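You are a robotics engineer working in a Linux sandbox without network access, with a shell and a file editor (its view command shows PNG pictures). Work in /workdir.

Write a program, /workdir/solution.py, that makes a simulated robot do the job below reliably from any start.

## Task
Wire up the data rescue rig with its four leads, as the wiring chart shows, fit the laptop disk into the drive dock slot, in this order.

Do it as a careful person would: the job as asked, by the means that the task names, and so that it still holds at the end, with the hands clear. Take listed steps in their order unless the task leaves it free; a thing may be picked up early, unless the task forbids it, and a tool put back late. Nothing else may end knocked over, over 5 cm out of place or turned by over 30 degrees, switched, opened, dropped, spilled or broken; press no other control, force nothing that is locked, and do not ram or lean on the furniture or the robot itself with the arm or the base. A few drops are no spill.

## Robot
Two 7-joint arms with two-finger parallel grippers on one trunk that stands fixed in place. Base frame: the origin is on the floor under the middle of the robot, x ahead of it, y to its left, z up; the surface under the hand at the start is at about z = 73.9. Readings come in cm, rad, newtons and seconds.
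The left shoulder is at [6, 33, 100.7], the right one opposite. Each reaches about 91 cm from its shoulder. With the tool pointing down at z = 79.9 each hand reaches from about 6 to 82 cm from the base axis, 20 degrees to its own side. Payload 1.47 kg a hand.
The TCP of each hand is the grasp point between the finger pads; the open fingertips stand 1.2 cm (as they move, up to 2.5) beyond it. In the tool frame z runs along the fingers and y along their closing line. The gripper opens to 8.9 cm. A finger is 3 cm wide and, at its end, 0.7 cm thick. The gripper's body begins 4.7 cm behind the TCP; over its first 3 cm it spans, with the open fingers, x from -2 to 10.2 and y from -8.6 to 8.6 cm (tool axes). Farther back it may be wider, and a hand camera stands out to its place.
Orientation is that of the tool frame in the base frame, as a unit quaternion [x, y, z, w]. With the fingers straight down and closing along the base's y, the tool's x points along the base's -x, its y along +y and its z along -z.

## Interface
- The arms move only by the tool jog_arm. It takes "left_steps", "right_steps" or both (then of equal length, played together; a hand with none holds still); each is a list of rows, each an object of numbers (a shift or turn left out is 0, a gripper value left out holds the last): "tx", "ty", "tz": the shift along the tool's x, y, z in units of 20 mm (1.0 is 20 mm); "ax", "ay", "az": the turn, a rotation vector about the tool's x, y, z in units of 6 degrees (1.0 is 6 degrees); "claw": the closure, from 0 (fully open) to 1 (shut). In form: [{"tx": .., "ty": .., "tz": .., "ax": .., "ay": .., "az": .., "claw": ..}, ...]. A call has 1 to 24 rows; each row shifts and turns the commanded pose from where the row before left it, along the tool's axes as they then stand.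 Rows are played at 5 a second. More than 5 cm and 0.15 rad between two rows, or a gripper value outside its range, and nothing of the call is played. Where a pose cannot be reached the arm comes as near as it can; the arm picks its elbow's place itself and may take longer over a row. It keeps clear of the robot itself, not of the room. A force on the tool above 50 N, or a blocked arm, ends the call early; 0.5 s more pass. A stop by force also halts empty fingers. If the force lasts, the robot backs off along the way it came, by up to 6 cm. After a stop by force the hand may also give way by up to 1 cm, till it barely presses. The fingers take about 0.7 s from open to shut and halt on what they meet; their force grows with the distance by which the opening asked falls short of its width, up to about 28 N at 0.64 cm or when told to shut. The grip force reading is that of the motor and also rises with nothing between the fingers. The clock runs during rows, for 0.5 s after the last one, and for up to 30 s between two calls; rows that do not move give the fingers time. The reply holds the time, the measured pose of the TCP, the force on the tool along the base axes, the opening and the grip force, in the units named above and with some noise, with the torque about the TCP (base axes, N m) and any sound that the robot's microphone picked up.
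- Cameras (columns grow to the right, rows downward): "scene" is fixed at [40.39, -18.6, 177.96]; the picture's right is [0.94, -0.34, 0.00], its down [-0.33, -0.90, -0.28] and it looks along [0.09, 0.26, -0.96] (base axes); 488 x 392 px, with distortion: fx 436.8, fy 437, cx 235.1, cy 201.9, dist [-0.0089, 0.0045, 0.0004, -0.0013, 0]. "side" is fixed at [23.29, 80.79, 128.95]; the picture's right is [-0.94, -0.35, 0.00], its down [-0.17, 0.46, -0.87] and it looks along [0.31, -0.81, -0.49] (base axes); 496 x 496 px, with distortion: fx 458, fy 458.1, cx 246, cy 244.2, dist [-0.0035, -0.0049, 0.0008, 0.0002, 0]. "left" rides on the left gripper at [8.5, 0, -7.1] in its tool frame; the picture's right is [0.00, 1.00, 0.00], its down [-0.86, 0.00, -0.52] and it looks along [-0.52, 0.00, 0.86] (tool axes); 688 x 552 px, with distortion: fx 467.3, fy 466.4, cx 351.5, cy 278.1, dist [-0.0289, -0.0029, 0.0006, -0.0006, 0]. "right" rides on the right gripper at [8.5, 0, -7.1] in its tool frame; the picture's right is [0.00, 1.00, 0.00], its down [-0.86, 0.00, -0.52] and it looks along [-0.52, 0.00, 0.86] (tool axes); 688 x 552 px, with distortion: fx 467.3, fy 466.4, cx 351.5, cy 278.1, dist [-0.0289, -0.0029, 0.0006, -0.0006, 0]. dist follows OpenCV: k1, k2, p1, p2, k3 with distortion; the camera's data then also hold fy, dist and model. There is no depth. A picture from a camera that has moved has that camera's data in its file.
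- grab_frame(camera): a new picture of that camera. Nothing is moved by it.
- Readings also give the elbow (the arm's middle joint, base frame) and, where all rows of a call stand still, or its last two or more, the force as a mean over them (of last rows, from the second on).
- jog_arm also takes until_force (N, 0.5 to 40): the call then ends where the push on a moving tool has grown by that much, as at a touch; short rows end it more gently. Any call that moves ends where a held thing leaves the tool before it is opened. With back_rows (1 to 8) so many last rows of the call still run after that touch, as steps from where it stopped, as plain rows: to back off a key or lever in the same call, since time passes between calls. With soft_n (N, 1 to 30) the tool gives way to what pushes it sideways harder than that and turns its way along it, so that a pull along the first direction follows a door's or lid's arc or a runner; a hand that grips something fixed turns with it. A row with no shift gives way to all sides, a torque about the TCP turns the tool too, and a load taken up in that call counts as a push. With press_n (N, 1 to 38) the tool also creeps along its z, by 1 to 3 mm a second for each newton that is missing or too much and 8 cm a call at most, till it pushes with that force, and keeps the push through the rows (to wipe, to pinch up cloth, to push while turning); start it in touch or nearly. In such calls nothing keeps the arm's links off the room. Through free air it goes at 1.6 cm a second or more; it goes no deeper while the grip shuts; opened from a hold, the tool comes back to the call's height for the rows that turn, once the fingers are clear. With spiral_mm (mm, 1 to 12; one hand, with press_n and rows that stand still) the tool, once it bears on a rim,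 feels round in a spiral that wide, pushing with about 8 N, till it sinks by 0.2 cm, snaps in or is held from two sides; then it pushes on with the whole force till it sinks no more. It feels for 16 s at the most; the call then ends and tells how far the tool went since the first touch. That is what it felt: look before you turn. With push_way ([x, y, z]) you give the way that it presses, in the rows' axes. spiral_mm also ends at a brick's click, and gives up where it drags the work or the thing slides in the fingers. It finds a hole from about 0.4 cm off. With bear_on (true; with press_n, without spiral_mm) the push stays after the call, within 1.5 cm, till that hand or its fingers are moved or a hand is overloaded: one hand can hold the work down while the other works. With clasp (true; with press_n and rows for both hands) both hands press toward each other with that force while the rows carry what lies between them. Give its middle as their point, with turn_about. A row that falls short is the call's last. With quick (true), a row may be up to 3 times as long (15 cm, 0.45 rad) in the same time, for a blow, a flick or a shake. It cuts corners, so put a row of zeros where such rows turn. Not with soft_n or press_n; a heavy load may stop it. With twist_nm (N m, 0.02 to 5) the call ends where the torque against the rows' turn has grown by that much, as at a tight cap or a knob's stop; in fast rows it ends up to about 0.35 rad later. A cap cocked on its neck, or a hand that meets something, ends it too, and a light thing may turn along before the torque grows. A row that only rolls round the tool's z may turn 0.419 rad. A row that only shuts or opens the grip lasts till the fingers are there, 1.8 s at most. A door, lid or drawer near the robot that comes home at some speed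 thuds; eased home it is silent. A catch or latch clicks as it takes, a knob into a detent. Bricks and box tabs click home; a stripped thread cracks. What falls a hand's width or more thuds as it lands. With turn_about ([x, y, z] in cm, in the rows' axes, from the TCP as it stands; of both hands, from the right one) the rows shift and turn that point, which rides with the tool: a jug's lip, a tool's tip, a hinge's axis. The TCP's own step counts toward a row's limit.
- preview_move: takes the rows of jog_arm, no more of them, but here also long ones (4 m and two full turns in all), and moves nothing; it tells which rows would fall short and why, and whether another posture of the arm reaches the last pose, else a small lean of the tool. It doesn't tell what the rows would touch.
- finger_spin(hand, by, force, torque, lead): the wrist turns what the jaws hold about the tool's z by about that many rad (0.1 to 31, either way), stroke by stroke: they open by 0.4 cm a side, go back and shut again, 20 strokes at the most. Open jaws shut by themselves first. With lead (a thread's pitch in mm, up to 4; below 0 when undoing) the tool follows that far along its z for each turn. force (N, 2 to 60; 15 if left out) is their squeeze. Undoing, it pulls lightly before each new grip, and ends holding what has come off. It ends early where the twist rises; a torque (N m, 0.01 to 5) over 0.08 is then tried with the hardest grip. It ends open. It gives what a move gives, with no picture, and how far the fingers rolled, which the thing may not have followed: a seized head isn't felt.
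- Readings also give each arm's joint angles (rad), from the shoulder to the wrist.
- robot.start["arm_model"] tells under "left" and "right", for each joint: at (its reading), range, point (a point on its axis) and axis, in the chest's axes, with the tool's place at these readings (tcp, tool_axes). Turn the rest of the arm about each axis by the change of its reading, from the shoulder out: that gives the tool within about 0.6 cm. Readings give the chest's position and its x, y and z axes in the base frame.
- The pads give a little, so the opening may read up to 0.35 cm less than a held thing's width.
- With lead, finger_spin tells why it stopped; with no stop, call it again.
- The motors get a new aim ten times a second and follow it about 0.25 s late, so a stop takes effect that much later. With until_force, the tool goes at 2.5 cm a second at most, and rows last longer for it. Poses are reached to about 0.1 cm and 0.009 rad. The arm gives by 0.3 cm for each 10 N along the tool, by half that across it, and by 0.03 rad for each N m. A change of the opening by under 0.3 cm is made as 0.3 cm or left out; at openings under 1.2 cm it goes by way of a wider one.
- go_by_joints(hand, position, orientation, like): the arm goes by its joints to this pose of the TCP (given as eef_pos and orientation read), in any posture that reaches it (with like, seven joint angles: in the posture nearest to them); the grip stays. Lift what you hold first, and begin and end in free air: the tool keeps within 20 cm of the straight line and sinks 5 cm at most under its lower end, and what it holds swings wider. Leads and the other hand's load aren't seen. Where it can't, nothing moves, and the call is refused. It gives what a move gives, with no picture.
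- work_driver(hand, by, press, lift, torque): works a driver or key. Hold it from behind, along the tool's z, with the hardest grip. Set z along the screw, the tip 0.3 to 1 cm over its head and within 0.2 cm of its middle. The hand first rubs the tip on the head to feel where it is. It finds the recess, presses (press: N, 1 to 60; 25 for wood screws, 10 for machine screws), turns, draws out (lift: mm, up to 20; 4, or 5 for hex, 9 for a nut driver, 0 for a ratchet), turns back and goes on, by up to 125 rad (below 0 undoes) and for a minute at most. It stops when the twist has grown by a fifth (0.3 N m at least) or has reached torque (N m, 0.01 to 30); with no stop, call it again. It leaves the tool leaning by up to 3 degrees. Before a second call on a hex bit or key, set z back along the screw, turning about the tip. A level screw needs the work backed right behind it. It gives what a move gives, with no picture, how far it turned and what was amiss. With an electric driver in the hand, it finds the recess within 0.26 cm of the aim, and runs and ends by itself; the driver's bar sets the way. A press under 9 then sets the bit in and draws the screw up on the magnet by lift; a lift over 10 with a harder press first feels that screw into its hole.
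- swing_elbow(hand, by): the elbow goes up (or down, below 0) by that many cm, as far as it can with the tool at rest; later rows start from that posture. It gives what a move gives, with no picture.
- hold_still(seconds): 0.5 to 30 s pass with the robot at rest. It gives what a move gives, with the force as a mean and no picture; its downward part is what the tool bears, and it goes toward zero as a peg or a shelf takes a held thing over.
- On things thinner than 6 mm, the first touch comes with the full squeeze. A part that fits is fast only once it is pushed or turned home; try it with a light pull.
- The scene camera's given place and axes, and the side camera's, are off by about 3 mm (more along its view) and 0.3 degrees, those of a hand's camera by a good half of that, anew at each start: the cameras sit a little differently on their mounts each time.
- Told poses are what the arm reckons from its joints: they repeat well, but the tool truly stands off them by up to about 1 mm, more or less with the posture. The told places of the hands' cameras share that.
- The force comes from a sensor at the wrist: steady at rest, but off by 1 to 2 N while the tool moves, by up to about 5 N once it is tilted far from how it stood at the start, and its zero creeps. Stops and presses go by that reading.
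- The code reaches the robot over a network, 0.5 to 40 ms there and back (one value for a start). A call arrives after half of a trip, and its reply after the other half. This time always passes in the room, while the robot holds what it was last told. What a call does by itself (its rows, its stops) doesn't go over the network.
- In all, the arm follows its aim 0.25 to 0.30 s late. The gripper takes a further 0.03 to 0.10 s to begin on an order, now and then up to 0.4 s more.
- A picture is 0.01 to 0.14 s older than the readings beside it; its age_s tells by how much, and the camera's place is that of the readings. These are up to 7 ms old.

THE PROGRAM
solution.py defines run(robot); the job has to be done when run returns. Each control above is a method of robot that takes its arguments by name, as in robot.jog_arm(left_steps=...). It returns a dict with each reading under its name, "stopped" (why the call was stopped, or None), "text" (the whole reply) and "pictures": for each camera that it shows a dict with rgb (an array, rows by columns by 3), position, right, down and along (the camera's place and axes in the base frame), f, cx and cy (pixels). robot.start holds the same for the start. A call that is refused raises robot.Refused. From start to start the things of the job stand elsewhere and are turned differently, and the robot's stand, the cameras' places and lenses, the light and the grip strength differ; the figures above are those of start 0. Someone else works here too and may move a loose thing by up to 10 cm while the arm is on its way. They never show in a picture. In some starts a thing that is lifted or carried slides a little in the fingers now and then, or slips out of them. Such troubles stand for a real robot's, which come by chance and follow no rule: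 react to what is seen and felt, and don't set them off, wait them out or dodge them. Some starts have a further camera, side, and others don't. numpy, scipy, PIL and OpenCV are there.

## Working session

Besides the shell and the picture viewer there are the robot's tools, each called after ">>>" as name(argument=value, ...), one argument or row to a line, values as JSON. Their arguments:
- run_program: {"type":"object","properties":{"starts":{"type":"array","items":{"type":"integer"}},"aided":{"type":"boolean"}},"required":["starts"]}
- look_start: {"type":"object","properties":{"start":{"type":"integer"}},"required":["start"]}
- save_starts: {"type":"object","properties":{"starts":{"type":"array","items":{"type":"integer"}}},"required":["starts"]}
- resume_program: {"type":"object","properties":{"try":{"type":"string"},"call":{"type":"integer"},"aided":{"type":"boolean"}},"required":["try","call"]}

Start 0 reads:
clock: 0.0
left_eef_pos: [39.27, 24.52, 110.93]
left_orientation: [0.001, 1.0, 0.001, 0.0]
left_ft_force: [0.0, 0.0, 0.0]
left_moment: [0.0, 0.0, 0.0]
left_grip_width: 8.88
left_grasp_force: 0.1
left_joint angles: [0.518, -0.456, -0.199, 2.058, -0.089, 1.531, -2.8]
left_elbow: [-0.6, 38.0, 129.3]
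right_eef_pos: [38.27, -8.15, 110.38]
right_orientation: [0.003, 1.0, 0.0, -0.001]
right_ft_force: [0.0, 0.0, 0.0]
right_moment: [0.0, 0.0, 0.0]
right_grip_width: 8.88
right_grasp_force: 0.1
right_joint angles: [0.754, -0.234, -0.084, 1.894, -0.019, 1.482, -2.464]
right_elbow: [5.12, -34.5, 130.39]
chest position: [-0.01, -0.0, 100.7]
chest axes: [[1.0, -0.0001, 0.0], [0.0001, 1.0, 0.0], [0.0, 0.0, 1.0]]
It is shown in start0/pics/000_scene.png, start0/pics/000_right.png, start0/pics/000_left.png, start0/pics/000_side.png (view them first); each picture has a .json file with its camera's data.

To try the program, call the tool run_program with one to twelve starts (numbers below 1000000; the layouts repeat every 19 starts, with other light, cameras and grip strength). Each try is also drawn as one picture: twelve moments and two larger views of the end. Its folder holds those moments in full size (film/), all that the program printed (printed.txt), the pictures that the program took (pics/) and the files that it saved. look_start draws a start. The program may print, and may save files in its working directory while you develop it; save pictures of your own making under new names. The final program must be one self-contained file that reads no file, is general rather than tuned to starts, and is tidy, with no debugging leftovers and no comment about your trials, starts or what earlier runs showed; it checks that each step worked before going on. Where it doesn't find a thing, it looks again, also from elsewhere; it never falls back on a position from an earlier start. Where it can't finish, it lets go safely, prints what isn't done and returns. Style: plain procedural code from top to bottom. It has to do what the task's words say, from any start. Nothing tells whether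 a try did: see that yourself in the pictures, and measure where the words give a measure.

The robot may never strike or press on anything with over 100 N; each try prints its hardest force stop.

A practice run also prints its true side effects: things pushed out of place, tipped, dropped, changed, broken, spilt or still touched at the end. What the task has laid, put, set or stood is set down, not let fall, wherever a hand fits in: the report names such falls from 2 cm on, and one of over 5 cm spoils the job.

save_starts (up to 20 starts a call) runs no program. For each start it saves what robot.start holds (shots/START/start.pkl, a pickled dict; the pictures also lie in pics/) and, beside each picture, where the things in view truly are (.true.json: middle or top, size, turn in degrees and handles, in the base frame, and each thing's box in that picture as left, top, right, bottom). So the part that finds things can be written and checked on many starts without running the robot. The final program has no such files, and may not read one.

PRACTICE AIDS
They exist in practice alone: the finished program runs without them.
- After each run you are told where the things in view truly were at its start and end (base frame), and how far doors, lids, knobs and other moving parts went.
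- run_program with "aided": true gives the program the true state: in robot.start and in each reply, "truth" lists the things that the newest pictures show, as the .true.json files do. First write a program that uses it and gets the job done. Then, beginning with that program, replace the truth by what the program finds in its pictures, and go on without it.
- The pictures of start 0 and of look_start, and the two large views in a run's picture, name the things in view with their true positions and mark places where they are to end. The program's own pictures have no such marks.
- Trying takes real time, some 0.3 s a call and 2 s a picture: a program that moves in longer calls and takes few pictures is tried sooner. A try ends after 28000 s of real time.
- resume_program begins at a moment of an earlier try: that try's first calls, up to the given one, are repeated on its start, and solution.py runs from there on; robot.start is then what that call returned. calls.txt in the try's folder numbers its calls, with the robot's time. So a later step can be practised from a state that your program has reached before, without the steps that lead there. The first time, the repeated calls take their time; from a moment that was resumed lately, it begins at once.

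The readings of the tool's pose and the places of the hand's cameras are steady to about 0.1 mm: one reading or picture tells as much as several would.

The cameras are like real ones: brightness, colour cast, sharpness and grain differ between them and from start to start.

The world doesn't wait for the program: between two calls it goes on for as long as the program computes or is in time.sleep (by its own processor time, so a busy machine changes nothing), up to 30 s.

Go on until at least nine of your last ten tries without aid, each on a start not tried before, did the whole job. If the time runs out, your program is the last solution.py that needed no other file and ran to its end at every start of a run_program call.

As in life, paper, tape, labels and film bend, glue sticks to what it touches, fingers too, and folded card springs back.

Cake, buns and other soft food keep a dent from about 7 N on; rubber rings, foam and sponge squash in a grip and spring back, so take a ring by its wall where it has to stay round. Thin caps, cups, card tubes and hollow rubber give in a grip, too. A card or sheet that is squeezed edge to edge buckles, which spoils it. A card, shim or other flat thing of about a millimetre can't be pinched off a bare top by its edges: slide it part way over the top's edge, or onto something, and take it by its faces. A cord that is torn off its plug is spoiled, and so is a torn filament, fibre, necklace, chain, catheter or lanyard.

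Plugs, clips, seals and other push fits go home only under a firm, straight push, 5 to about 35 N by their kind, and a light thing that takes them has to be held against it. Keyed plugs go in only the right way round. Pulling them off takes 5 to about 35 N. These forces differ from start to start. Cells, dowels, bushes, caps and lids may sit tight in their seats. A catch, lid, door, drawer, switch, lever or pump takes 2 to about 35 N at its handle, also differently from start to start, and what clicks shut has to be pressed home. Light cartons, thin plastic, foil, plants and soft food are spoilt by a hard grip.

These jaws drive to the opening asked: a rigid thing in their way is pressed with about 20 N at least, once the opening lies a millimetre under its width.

```bash
cd /workdir; ls -laR . | head -50; nproc; free -g; python3 -c "import cv2, numpy, scipy; print(cv2.__version__, numpy.__version__, scipy.__version__)"; python3 --version
```

```text
.:
total 16
drwxr-xr-x  4 agent agent 4096 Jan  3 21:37 .
drwxr-xr-x 22 root  root  4096 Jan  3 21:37 ..
drwxr-xr-x  2 agent agent 4096 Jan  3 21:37 pics
drwxr-xr-x  3 agent agent 4096 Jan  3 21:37 start0

./pics:
total 8
drwxr-xr-x 2 agent agent 4096 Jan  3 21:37 .
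drwxr-xr-x 4 agent agent 4096 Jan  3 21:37 ..

./start0:
total 12
drwxr-xr-x 3 agent agent 4096 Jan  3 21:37 .
drwxr-xr-x 4 agent agent 4096 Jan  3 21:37 ..
drwxr-xr-x 2 agent agent 4096 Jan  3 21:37 pics

./start0/pics:
total 1596
drwxr-xr-x 2 agent agent   4096 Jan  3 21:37 .
drwxr-xr-x 3 agent agent   4096 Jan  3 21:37 ..
-rw-r--r-- 1 agent agent    272 Jan  1  1970 000_left.json
-rw-r--r-- 1 agent agent 466072 Jan  1  1970 000_left.png
-rw-r--r-- 1 agent agent    273 Jan  1  1970 000_right.json
-rw-r--r-- 1 agent agent 507839 Jan  1  1970 000_right.png
-rw-r--r-- 1 agent agent    275 Jan  1  1970 000_scene.json
-rw-r--r-- 1 agent agent 288304 Jan  1  1970 000_scene.png
-rw-r--r-- 1 agent agent    274 Jan  1  1970 000_side.json
-rw-r--r-- 1 agent agent 341357 Jan  1  1970 000_side.png
2
               total        used        free      shared  buff/cache   available
Mem:               3           0           3           0           0           3
Swap:              0           0           0
4.12.0 2.3.5 1.16.1
Python 3.13.15
```

View /workdir/start0/pics/000_scene.png

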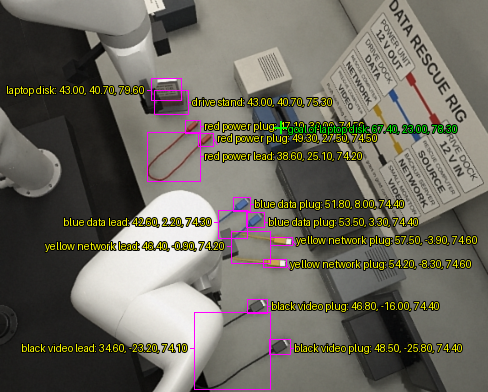

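View /workdir/start0/pics/000_right.png

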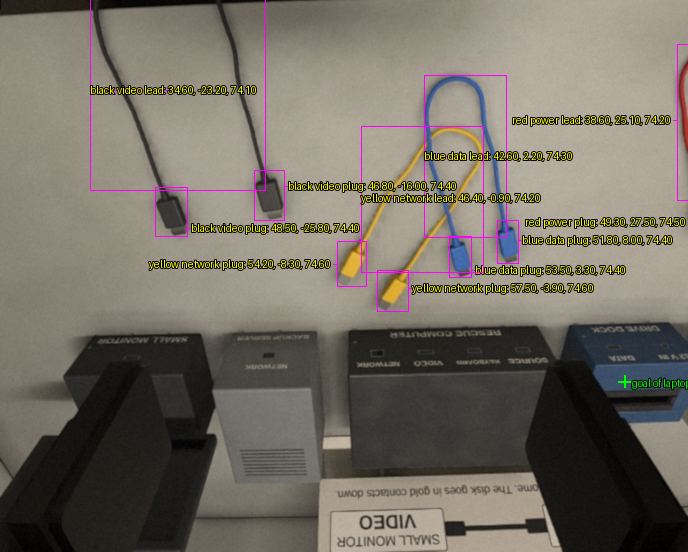

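View /workdir/start0/pics/000_left.png

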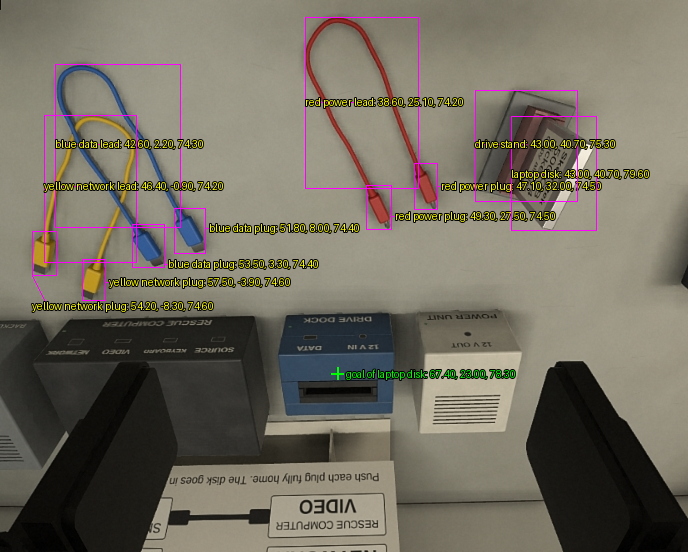

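View /workdir/start0/pics/000_side.png

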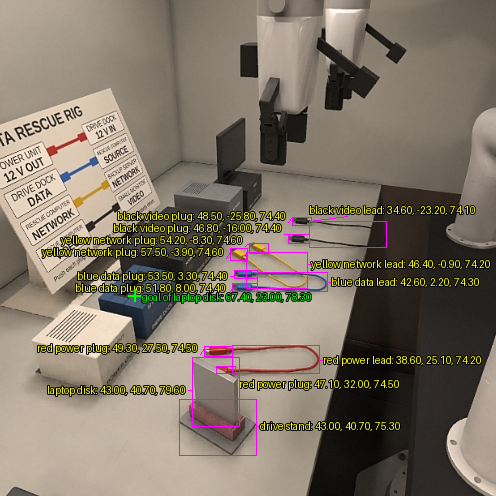

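>>> save_starts(
  starts=[0,1,2,3,4,5,6,7,8,9,10,11,12,13,14,15,16,17,18,19],
)

```text
shots/0: start.pkl, pics/000_scene.true.json, pics/000_right.true.json, pics/000_left.true.json, pics/000_side.true.json
shots/1: start.pkl, pics/000_scene.true.json, pics/000_right.true.json, pics/000_left.true.json, pics/000_side.true.json
shots/2: start.pkl, pics/000_scene.true.json, pics/000_right.true.json, pics/000_left.true.json, pics/000_side.true.json
shots/3: start.pkl, pics/000_scene.true.json, pics/000_right.true.json, pics/000_left.true.json, pics/000_side.true.json
shots/4: start.pkl, pics/000_scene.true.json, pics/000_right.true.json, pics/000_left.true.json, pics/000_side.true.json
shots/5: start.pkl, pics/000_scene.true.json, pics/000_right.true.json, pics/000_left.true.json, pics/000_side.true.json
shots/6: start.pkl, pics/000_scene.true.json, pics/000_right.true.json, pics/000_left.true.json, pics/000_side.true.json
shots/7: start.pkl, pics/000_scene.true.json, pics/000_right.true.json, pics/000_left.true.json, pics/000_side.true.json
shots/8: start.pkl, pics/000_scene.true.json, pics/000_right.true.json, pics/000_left.true.json, pics/000_side.true.json
shots/9: start.pkl, pics/000_scene.true.json, pics/000_right.true.json, pics/000_left.true.json, pics/000_side.true.json
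shots/10: start.pkl, pics/000_scene.true.json, pics/000_right.true.json, pics/000_left.true.json, pics/000_side.true.json
shots/11: start.pkl, pics/000_scene.true.json, pics/000_right.true.json, pics/000_left.true.json, pics/000_side.true.json
shots/12: start.pkl, pics/000_scene.true.json, pics/000_right.true.json, pics/000_left.true.json, pics/000_side.true.json
shots/13: start.pkl, pics/000_scene.true.json, pics/000_right.true.json, pics/000_left.true.json, pics/000_side.true.json
shots/14: start.pkl, pics/000_scene.true.json, pics/000_right.true.json, pics/000_left.true.json, pics/000_side.true.json
shots/15: start.pkl, pics/000_scene.true.json, pics/000_right.true.json, pics/000_left.true.json, pics/000_side.true.json
shots/16: start.pkl, pics/000_scene.true.json, pics/000_right.true.json, pics/000_left.true.json, pics/000_side.true.json
shots/17: start.pkl, pics/000_scene.true.json, pics/000_right.true.json, pics/000_left.true.json, pics/000_side.true.json
shots/18: start.pkl, pics/000_scene.true.json, pics/000_right.true.json, pics/000_left.true.json, pics/000_side.true.json
shots/19: start.pkl, pics/000_scene.true.json, pics/000_right.true.json, pics/000_left.true.json, pics/000_side.true.json
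```

```bash
cd /workdir; cat start0/pics/*.json; ls -R shots | head -40
```

```text
{"position": [30.8, 24.61, 117.98], "right": [0.0015, 1.0, 0.0023], "down": [0.8555, -0.0025, 0.5178], "along": [0.5178, 0.0012, -0.8555], "f": 467.3, "cx": 351.5, "cy": 278.1, "fy": 466.4, "dist": [-0.0289, -0.0029, 0.0006, -0.0006, 0], "model": "radial", "age_s": 0.039}{"position": [29.73, -8.15, 117.52], "right": [0.0046, 1.0, 0.0007], "down": [0.856, -0.0043, 0.5169], "along": [0.5169, -0.0018, -0.8561], "f": 467.3, "cx": 351.5, "cy": 278.1, "fy": 466.4, "dist": [-0.0289, -0.0029, 0.0006, -0.0006, 0], "model": "radial", "age_s": 0.044}{"position": [40.39, -18.6, 177.96], "right": [0.9403, -0.3402, 0.0], "down": [-0.3267, -0.9031, -0.2787], "along": [0.0948, 0.2621, -0.9604], "f": 436.8, "cx": 235.1, "cy": 201.9, "fy": 437.0, "dist": [-0.0089, 0.0045, 0.0004, -0.0013, 0], "model": "radial", "age_s": 0.061}{"position": [23.29, 80.79, 128.95], "right": [-0.936, -0.352, 0.0], "down": [-0.1734, 0.4612, -0.8702], "along": [0.3063, -0.8145, -0.4928], "f": 458.0, "cx": 246.0, "cy": 244.2, "fy": 458.1, "dist": [-0.0035, -0.0049, 0.0008, 0.0002, 0], "model": "radial", "age_s": 0.094}shots:
0
1
10
11
12
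13
14
15
16
17
18
19
2
3
4
5
6
7
8
9

shots/0:
pics
start.pkl

shots/0/pics:
000_left.json
000_left.png
000_left.true.json
000_right.json
000_right.png
000_right.true.json
000_scene.json
000_scene.png
000_scene.true.json
000_side.json
000_side.png
000_side.true.json
```

```bash
cd /workdir; cat shots/0/pics/000_left.true.json; echo; cat shots/0/pics/000_scene.true.json; python3 -c "
import pickle
d=pickle.load(open('shots/0/start.pkl','rb'))
for k,v in d.items():
    if k=='pictures':
        for c,p in v.items(): print(c,{a:(b if a!='rgb' else b.shape) for a,b in p.items()})
    else: print(k,repr(v))
"
```

```text
{"time_s": 0.0, "things": [{"name": "red power lead", "centre": [38.6, 25.1, 74.2], "corners": [[46.8, 26.3, 74.5], [44.6, 30.8, 74.5], [32.5, 24.4, 74.1], [34.7, 20.8, 74.1]], "top_z": 74.5, "box": [305, 17, 418, 188]}, {"name": "red power plug", "centre": [47.1, 32.0, 74.5], "size": [1.2, 1.2, 4.0], "yaw": -64.0, "tilt": 90, "foot_top_z": [73.9, 75.1], "box": [414, 163, 437, 209]}, {"name": "red power plug", "centre": [49.3, 27.5, 74.5], "size": [1.2, 1.2, 4.0], "yaw": -64.0, "tilt": 90, "foot_top_z": [73.9, 75.1], "box": [366, 185, 391, 229]}, {"name": "blue data lead", "centre": [42.6, 2.2, 74.3], "corners": [[50.9, 2.4, 74.4], [49.2, 7.1, 74.4], [35.9, 1.9, 74.1], [37.1, -1.1, 74.3]], "top_z": 74.5, "box": [55, 64, 180, 227]}, {"name": "blue data plug", "centre": [51.8, 8.0, 74.4], "size": [1.7, 1.0, 3.9], "yaw": -71.0, "tilt": 90, "foot_top_z": [73.9, 74.9], "box": [174, 208, 205, 253]}, {"name": "blue data plug", "centre": [53.5, 3.3, 74.4], "size": [1.7, 1.0, 3.9], "yaw": -70.0, "tilt": 89, "foot_top_z": [73.9, 74.9], "box": [132, 224, 164, 267]}, {"name": "yellow network lead", "centre": [46.4, -0.9, 74.2], "corners": [[54.9, -2.5, 74.6], [42.3, 3.9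, 74.1], [40.2, 0.0, 74.1], [51.6, -7.0, 74.6]], "top_z": 74.7, "box": [44, 115, 136, 262]}, {"name": "yellow network plug", "centre": [57.5, -3.9, 74.6], "size": [1.6, 1.4, 4.3], "yaw": -118.0, "tilt": 90, "foot_top_z": [73.9, 75.3], "box": [82, 259, 105, 300]}, {"name": "yellow network plug", "centre": [54.2, -8.3, 74.6], "size": [1.6, 1.4, 4.3], "yaw": -115.0, "tilt": 90, "foot_top_z": [73.9, 75.3], "box": [32, 231, 56, 275]}, {"name": "black video lead", "centre": [34.6, -23.2, 74.1], "corners": [[45.8, -26.3, 74.4], [44.1, -16.4, 74.4], [27.4, -20.3, 74.0], [28.8, -28.1, 74.0]], "top_z": 74.5}, {"name": "black video plug", "centre": [46.8, -16.0, 74.4], "size": [2.1, 1.1, 3.9], "yaw": -80.0, "tilt": 90, "foot_top_z": [73.9, 75.0]}, {"name": "black video plug", "centre": [48.5, -25.8, 74.4], "size": [2.1, 1.1, 3.9], "yaw": -80.0, "tilt": 90, "foot_top_z": [73.9, 75.0]}, {"name": "laptop disk", "centre": [43.0, 40.7, 79.6], "size": [7.0, 1.0, 10.0], "yaw": -14.0, "tilt": 0, "foot_top_z": [74.6, 84.6], "box": [511, 116, 596, 230]}, {"name": "drive dock slot", "top": [67.4, 23.0, 78.3], "size": [7.1, 1.1], "yaw": -89.0}, {"name": "drive stand", "centre": [43.0, 40.7, 75.3], "size": [9.6, 6.0, 2.8], "yaw": -14.0, "tilt": 0, "foot_top_z": [73.9, 76.6], "box": [475, 90, 577, 201]}]}
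{"time_s": 0.0, "things": [{"name": "red power lead", "centre": [38.6, 25.1, 74.2], "corners": [[46.8, 26.3, 74.5], [44.6, 30.8, 74.5], [32.5, 24.4, 74.1], [34.7, 20.8, 74.1]], "top_z": 74.5, "box": [147, 132, 200, 181]}, {"name": "red power plug", "centre": [47.1, 32.0, 74.5], "size": [1.2, 1.2, 4.0], "yaw": -64.0, "tilt": 90, "foot_top_z": [73.9, 75.1], "box": [185, 120, 200, 133]}, {"name": "red power plug", "centre": [49.3, 27.5, 74.5], "size": [1.2, 1.2, 4.0], "yaw": -64.0, "tilt": 90, "foot_top_z": [73.9, 75.1], "box": [198, 133, 213, 146]}, {"name": "blue data lead", "centre": [42.6, 2.2, 74.3], "corners": [[50.9, 2.4, 74.4], [49.2, 7.1, 74.4], [35.9, 1.9, 74.1], [37.1, -1.1, 74.3]], "top_z": 74.5, "box": [218, 210, 247, 238]}, {"name": "blue data plug", "centre": [51.8, 8.0, 74.4], "size": [1.7, 1.0, 3.9], "yaw": -71.0, "tilt": 90, "foot_top_z": [73.9, 74.9], "box": [233, 197, 250, 211]}, {"name": "blue data plug", "centre": [53.5, 3.3, 74.4], "size": [1.7, 1.0, 3.9], "yaw": -70.0, "tilt": 89, "foot_top_z": [73.9, 74.9], "box": [246, 212, 264, 227]}, {"name": "yellow network lead", "centre": [46.4, -0.9, 74.2], "corners": [[54.9, -2.5, 74.6], [42.3, 3.9, 74.1], [40.2, 0.0, 74.1], [51.6, -7.0, 74.6]], "top_z": 74.7, "box": [231, 231, 270, 263]}, {"name": "yellow network plug", "centre": [57.5, -3.9, 74.6], "size": [1.6, 1.4, 4.3], "yaw": -118.0, "tilt": 90, "foot_top_z": [73.9, 75.3], "box": [270, 237, 292, 245]}, {"name": "yellow network plug", "centre": [54.2, -8.3, 74.6], "size": [1.6, 1.4, 4.3], "yaw": -115.0, "tilt": 90, "foot_top_z": [73.9, 75.3], "box": [263, 259, 286, 267]}, {"name": "black video lead", "centre": [34.6, -23.2, 74.1], "corners": [[45.8, -26.3, 74.4], [44.1, -16.4, 74.4], [27.4, -20.3, 74.0], [28.8, -28.1, 74.0]], "top_z": 74.5, "box": [194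, 312, 270, 389]}, {"name": "black video plug", "centre": [46.8, -16.0, 74.4], "size": [2.1, 1.1, 3.9], "yaw": -80.0, "tilt": 90, "foot_top_z": [73.9, 75.0], "box": [247, 299, 267, 313]}, {"name": "black video plug", "centre": [48.5, -25.8, 74.4], "size": [2.1, 1.1, 3.9], "yaw": -80.0, "tilt": 90, "foot_top_z": [73.9, 75.0], "box": [269, 339, 290, 354]}, {"name": "laptop disk", "centre": [43.0, 40.7, 79.6], "size": [7.0, 1.0, 10.0], "yaw": -14.0, "tilt": 0, "foot_top_z": [74.6, 84.6], "box": [151, 78, 181, 100]}, {"name": "drive dock slot", "top": [67.4, 23.0, 78.3], "size": [7.1, 1.1], "yaw": -89.0}, {"name": "drive stand", "centre": [43.0, 40.7, 75.3], "size": [9.6, 6.0, 2.8], "yaw": -14.0, "tilt": 0, "foot_top_z": [73.9, 76.6], "box": [154, 90, 188, 114]}]}stopped None
text 'clock: 0.0\nleft_eef_pos: [39.27, 24.52, 110.93]\nleft_orientation: [0.001, 1.0, 0.001, 0.0]\nleft_ft_force: [0.0, 0.0, 0.0]\nleft_moment: [0.0, 0.0, 0.0]\nleft_grip_width: 8.88\nleft_grasp_force: 0.1\nleft_joint angles: [0.518, -0.456, -0.199, 2.058, -0.089, 1.531, -2.8]\nleft_elbow: [-0.6, 38.0, 129.3]\nright_eef_pos: [38.27, -8.15, 110.38]\nright_orientation: [0.003, 1.0, 0.0, -0.001]\nright_ft_force: [0.0, 0.0, 0.0]\nright_moment: [0.0, 0.0, 0.0]\nright_grip_width: 8.88\nright_grasp_force: 0.1\nright_joint angles: [0.754, -0.234, -0.084, 1.894, -0.019, 1.482, -2.464]\nright_elbow: [5.12, -34.5, 130.39]\nchest position: [-0.01, -0.0, 100.7]\nchest axes: [[1.0, -0.0001, 0.0], [0.0001, 1.0, 0.0], [0.0, 0.0, 1.0]]'
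clock 0.0
left_eef_pos [39.27, 24.52, 110.93]
left_orientation [0.001, 1.0, 0.001, 0.0]
left_ft_force [0.0, 0.0, 0.0]
left_moment [0.0, 0.0, 0.0]
left_grip_width 8.88
left_grasp_force 0.1
left_joint angles [0.518, -0.456, -0.199, 2.058, -0.089, 1.531, -2.8]
left_elbow [-0.6, 38.0, 129.3]
right_eef_pos [38.27, -8.15, 110.38]
right_orientation [0.003, 1.0, 0.0, -0.001]
right_ft_force [0.0, 0.0, 0.0]
right_moment [0.0, 0.0, 0.0]
right_grip_width 8.88
right_grasp_force 0.1
right_joint angles [0.754, -0.234, -0.084, 1.894, -0.019, 1.482, -2.464]
right_elbow [5.12, -34.5, 130.39]
chest position [-0.01, -0.0, 100.7]
chest axes [[1.0, -0.0001, 0.0], [0.0001, 1.0, 0.0], [0.0, 0.0, 1.0]]
scene {'position': array([ 40.39, -18.6 , 177.96]), 'right': array([ 0.9403, -0.3402,  0.    ]), 'down': array([-0.3267, -0.9031, -0.2787]), 'along': array([ 0.0948,  0.2621, -0.9604]), 'f': 436.8, 'cx': 235.1, 'cy': 201.9, 'fy': 437.0, 'dist': array([-0.0089,  0.0045,  0.0004, -0.0013,  0.    ]), 'model': 'radial', 'age_s': 0.061, 'rgb': (392, 488, 3)}
right {'position': array([ 29.73,  -8.15, 117.52]), 'right': array([4.6e-03, 1.0e+00, 7.0e-04]), 'down': array([ 0.856 , -0.0043,  0.5169]), 'along': array([ 0.5169, -0.0018, -0.8561]), 'f': 467.3, 'cx': 351.5, 'cy': 278.1, 'fy': 466.4, 'dist': array([-0.0289, -0.0029,  0.0006, -0.0006,  0.    ]), 'model': 'radial', 'age_s': 0.044, 'rgb': (552, 688, 3)}
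left {'position': array([ 30.8 ,  24.61, 117.98]), 'right': array([0.0015, 1.    , 0.0023]), 'down': array([ 0.8555, -0.0025,  0.5178]), 'along': array([ 0.5178,  0.0012, -0.8555]), 'f': 467.3, 'cx': 351.5, 'cy': 278.1, 'fy': 466.4, 'dist': array([-0.0289, -0.0029,  0.0006, -0.0006,  0.    ]), 'model': 'radial', 'age_s': 0.039, 'rgb': (552, 688, 3)}
side {'position': array([ 23.29,  80.79, 128.95]), 'right': array([-0.936, -0.352,  0.   ]), 'down': array([-0.1734,  0.4612, -0.8702]), 'along': array([ 0.3063, -0.8145, -0.4928]), 'f': 458.0, 'cx': 246.0, 'cy': 244.2, 'fy': 458.1, 'dist': array([-0.0035, -0.0049,  0.0008,  0.0002,  0.    ]), 'model': 'radial', 'age_s': 0.094, 'rgb': (496, 496, 3)}
arm_model {'left': {'at': [0.51871, -0.45483, -0.19949, 2.05827, -0.08919, 1.531, -2.80021], 'range': [[-3.05433, 3.05433], [-2.02458, 2.05949], [-3.05433, 3.05433], [-0.05236, 3.15905], [-3.05433, 3.05433], [-1.65806, 3.10669], [-3.05433, 3.05433]], 'point': [[6.0, 33.0, 0.0], [6.0, 33.0, 0.0], [-5.18, 39.38, 26.32], [-0.65, 37.99, 28.58], [32.11, 27.03, 34.92], [32.11, 27.03, 34.92], [39.27, 24.5, 25.21]], 'axis': [[0.0, 0.0, -1.0], [0.4957, 0.8685, 0.0], [0.3815, -0.2178, -0.8983], [0.3312, 0.9395, -0.0871], [-0.9412, 0.3355, 0.0403], [0.3359, 0.9419, 0.0019], [-0.0001, -0.002, 1.0]], 'slides': [False, False, False, False, False, False, False], 'tcp': [39.27, 24.53, 10.23], 'tool_axes': [[-1.0, 0.0012, -0.0001], [0.0012, 1.0, 0.002], [0.0001, 0.002, -1.0]]}, 'right': {'at': [0.75363, -0.23387, -0.08395, 1.89368, -0.01868, 1.48161, -2.46353], 'range': [[-3.05433, 3.05433], [-2.02458, 2.05949], [-3.05433, 3.05433], [-0.05236, 3.15905], [-3.05433, 3.05433], [-1.65806, 3.10669], [-3.05433, 3.05433]], 'point': [[6.0, -33.0, 0.0], [6.0, -33.0, 0.0], [1.05, -37.65, 28.5], [5.06, -34.48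, 29.71], [32.36, -12.89, 34.36], [32.36, -12.89, 34.36], [38.29, -8.15, 24.65]], 'axis': [[0.0, 0.0, 1.0], [-0.6843, 0.7292, 0.0], [-0.169, -0.1586, 0.9728], [-0.6224, 0.7825, 0.0194], [0.7784, 0.6213, -0.0897], [-0.6238, 0.7816, 0.0008], [-0.001, 0.0002, -1.0]], 'slides': [False, False, False, False, False, False, False], 'tcp': [38.27, -8.14, 9.67], 'tool_axes': [[-1.0, 0.0045, 0.001], [0.0045, 1.0, 0.0002], [-0.001, 0.0002, -1.0]]}}
```

```bash
cd /workdir; mkdir -p v; cat > mont.py <<'E'
import cv2, numpy as np, sys
def mont(files, out, cols=3, scale=1.0, labels=None):
    ims=[cv2.imread(f) if isinstance(f,str) else f for f in files]
    h=max(i.shape[0] for i in ims); w=max(i.shape[1] for i in ims)
    rows=(len(ims)+cols-1)//cols
    M=np.zeros((rows*h,cols*w,3),np.uint8)
    for k,i in enumerate(ims):
        if i.ndim==2: i=cv2.cvtColor(i,cv2.COLOR_GRAY2BGR)
        i=i.copy()
        if labels: cv2.putText(i,str(labels[k]),(3,16),0,0.55,(0,255,255),1,cv2.LINE_AA)
        M[k//cols*h:k//cols*h+i.shape[0],k%cols*w:k%cols*w+i.shape[1]]=i
    if scale!=1: M=cv2.resize(M,None,fx=scale,fy=scale,interpolation=cv2.INTER_AREA if scale<1 else cv2.INTER_CUBIC)
    cv2.imwrite(out,M)
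E
python3 -c "
from mont import *
mont([f'shots/{i}/pics/000_scene.png' for i in range(12)],'v/a.png',4,labels=range(12))
mont([f'shots/{i}/pics/000_scene.png' for i in range(12,20)],'v/b.png',4,labels=range(12,20))
mont([f'shots/{i}/pics/000_side.png' for i in range(12)],'v/c.png',4,labels=range(12))
"
```

```text
(no output)
```

View /workdir/v/a.png

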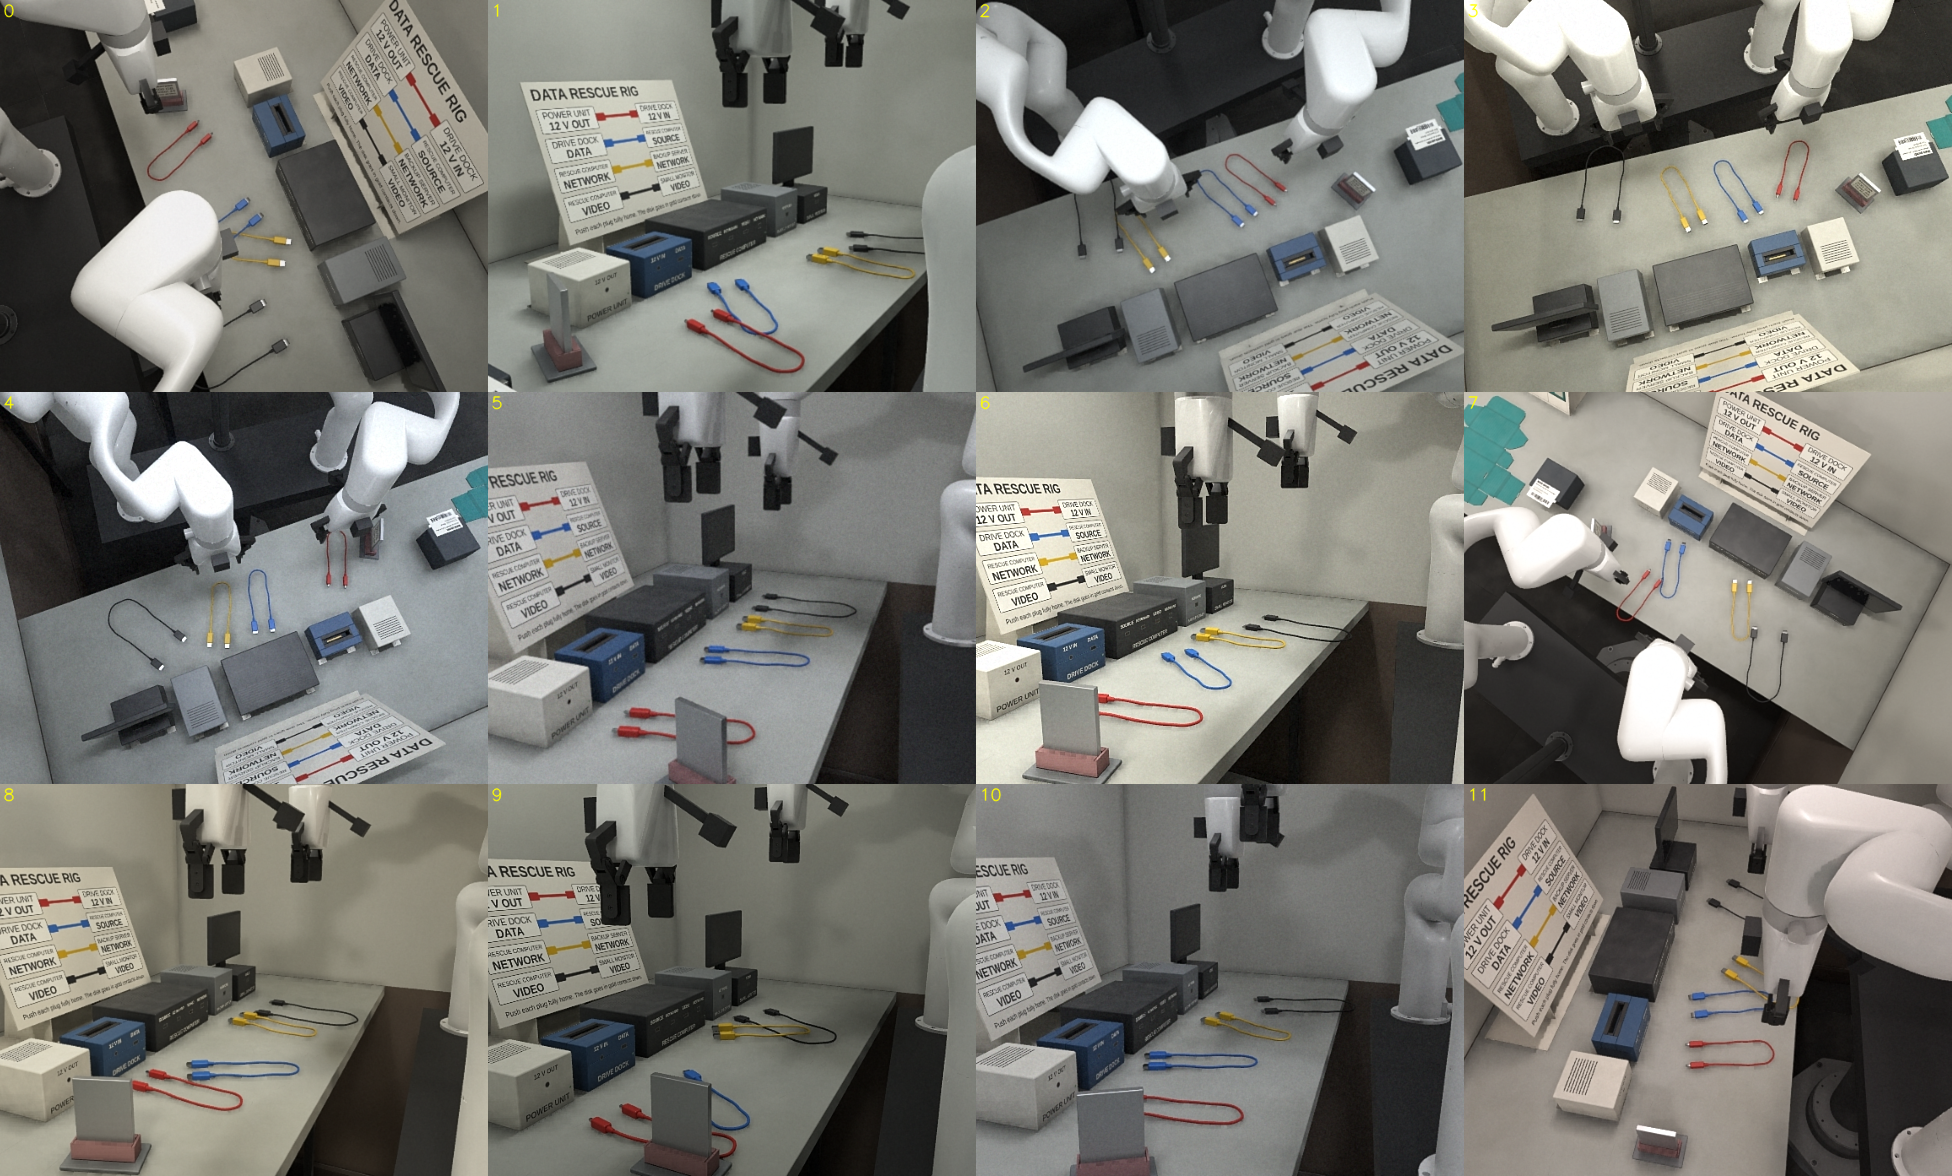

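View /workdir/v/b.png

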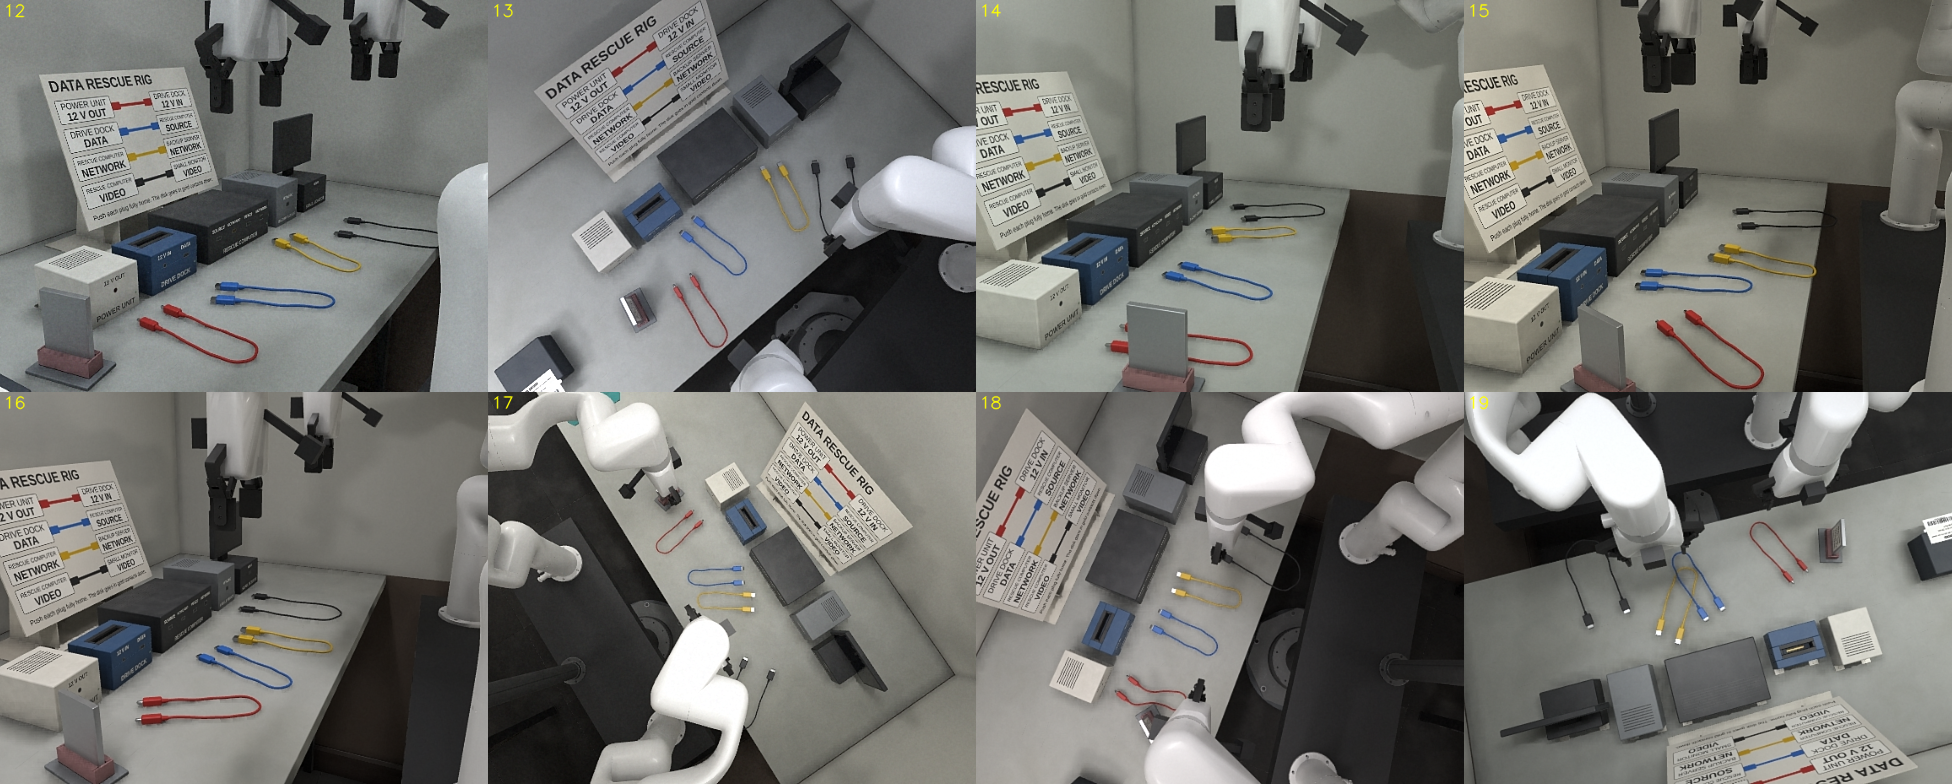

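View /workdir/v/c.png

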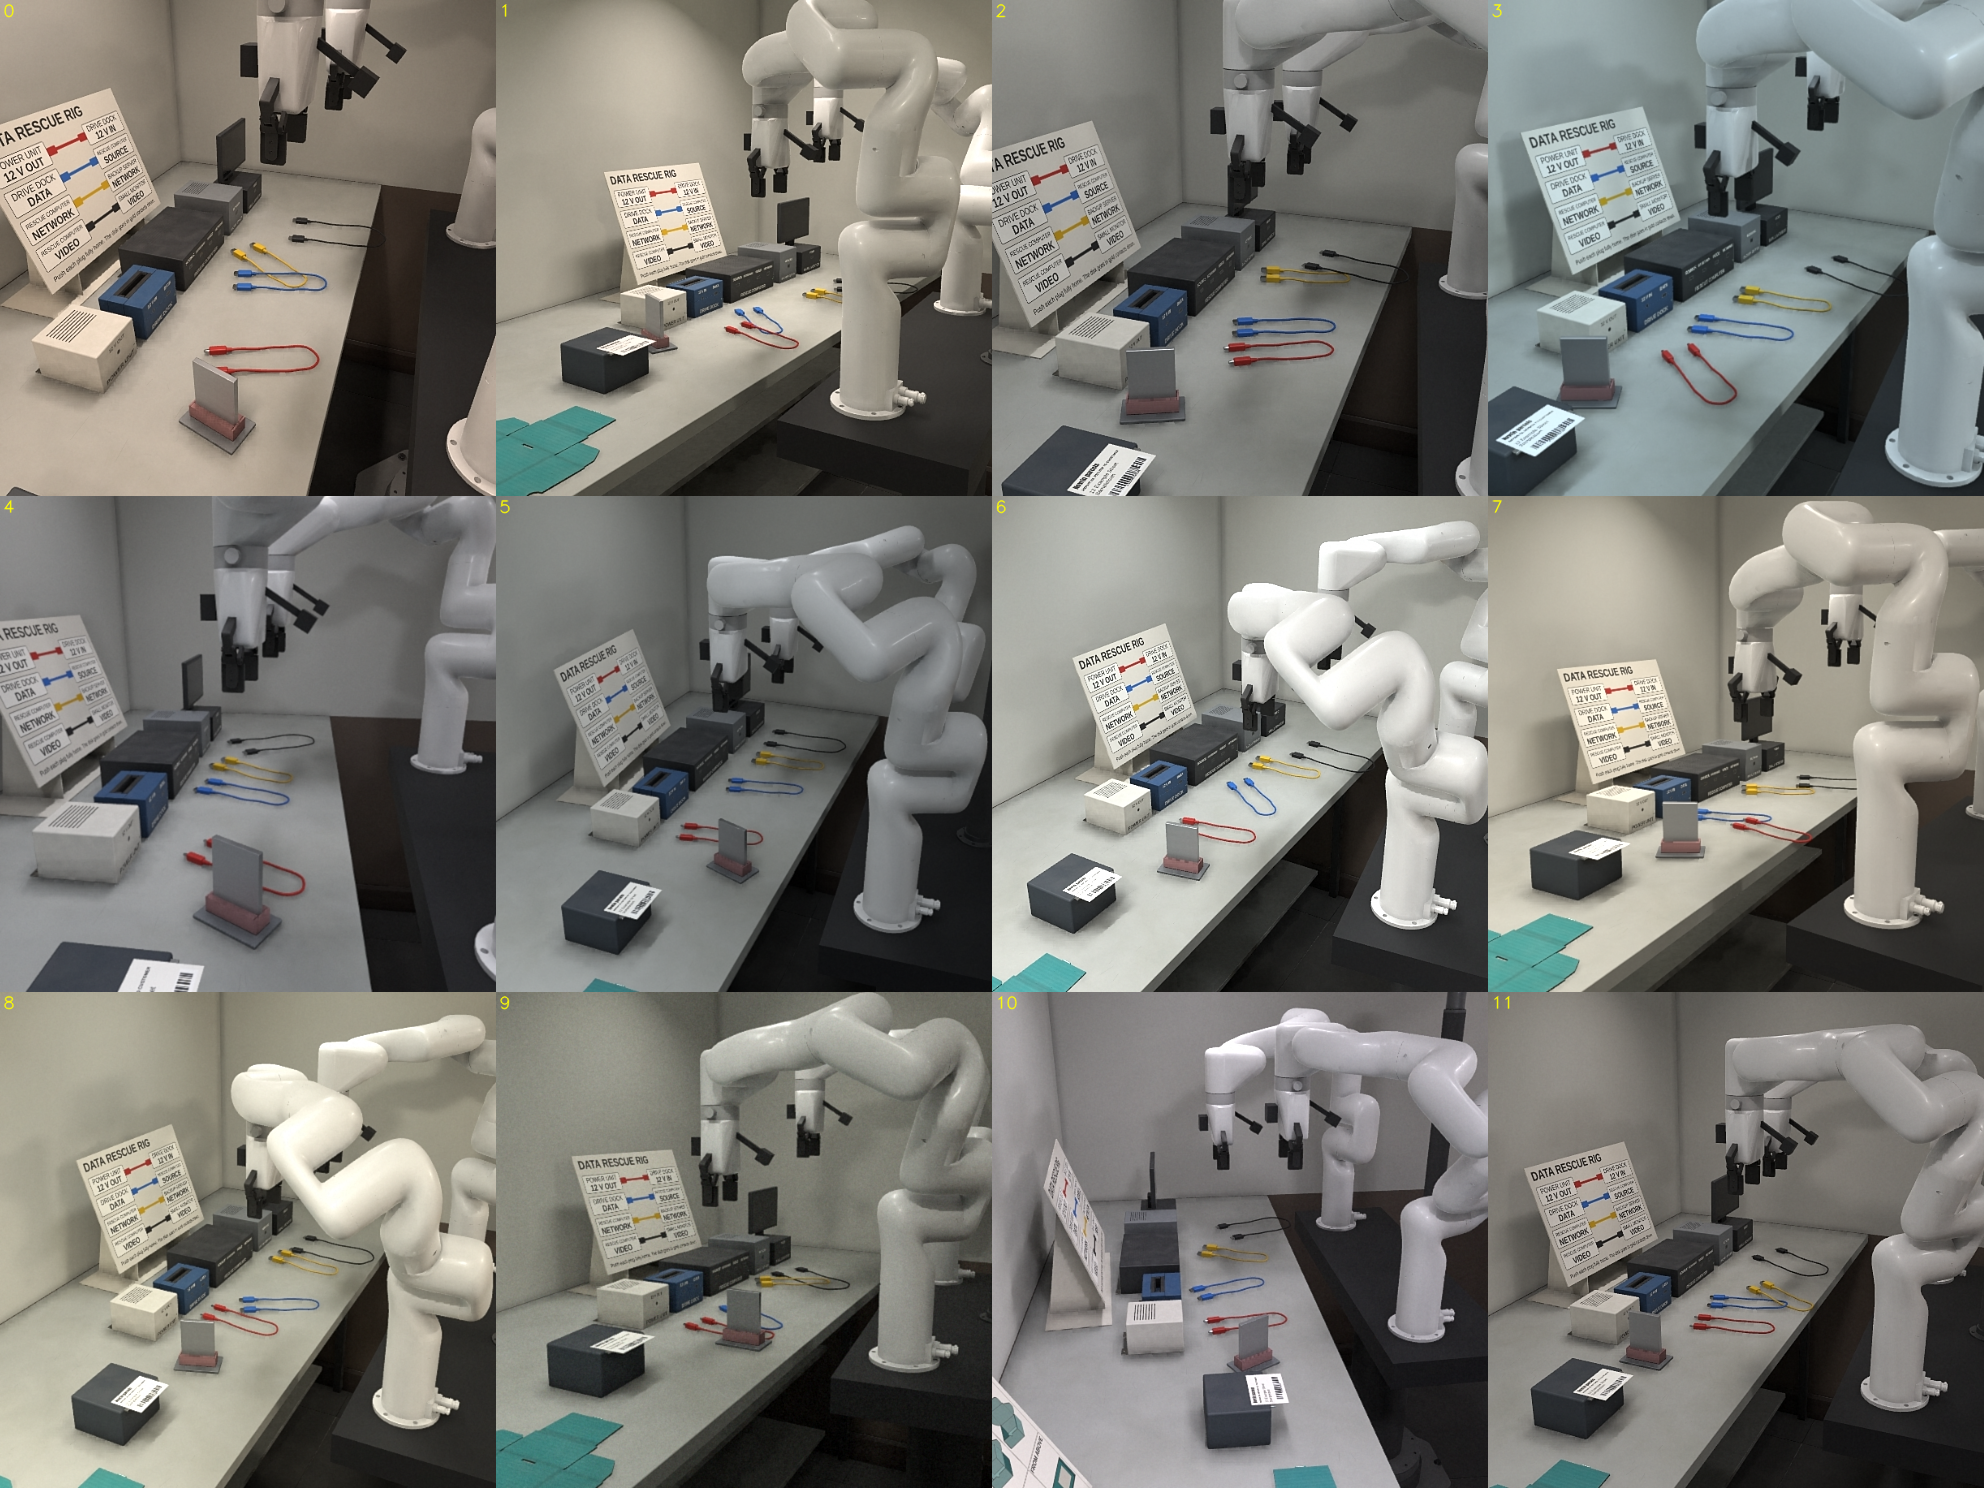

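```bash
cd /workdir; python3 -c "
import pickle,json,glob
import numpy as np
for i in range(20):
    d=pickle.load(open(f'shots/{i}/start.pkl','rb'))
    T={}
    for f in glob.glob(f'shots/{i}/pics/*.true.json'):
        for t in json.load(open(f))['things']:
            T[(t['name'],tuple(t.get('centre',t.get('top'))))]=t
    print(i,'L',d['left_eef_pos'],'R',d['right_eef_pos'],'chest',d['chest position'][2],'f',d['left']['f'],d['left']['rgb'].shape[:2],'side' in d)
    s=''
    for (n,c),t in sorted(T.items()):
        if 'lead' in n or 'stand' in n: continue
        s+=f'{n[:3]}({c[0]},{c[1]},{t[\"yaw\"]+(90 if \"plug\" in n else 0):.0f}) '
        if 'slot' in n: s+=f'z{c[2]} '
        if 'disk' in n: s+=f'z{c[2]} '
    print('   ',s)
print(set(k[0] for k in T))
"
```

```text
Traceback (most recent call last):
  File "<string>", line 10, in <module>
    print(i,'L',d['left_eef_pos'],'R',d['right_eef_pos'],'chest',d['chest position'][2],'f',d['left']['f'],d['left']['rgb'].shape[:2],'side' in d)
                                                                                            ~^^^^^^^^
KeyError: 'left'
```

```bash
cd /workdir; python3 -c "
from mont import *
mont([cv2.imread(f'shots/{i}/pics/000_{s}.png')[::-1,::-1] for i in (1,2,9) for s in ('left','right')],'v/a.png',2,labels=[1,1,2,2,9,9])
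"
```

```text
(no output)
```

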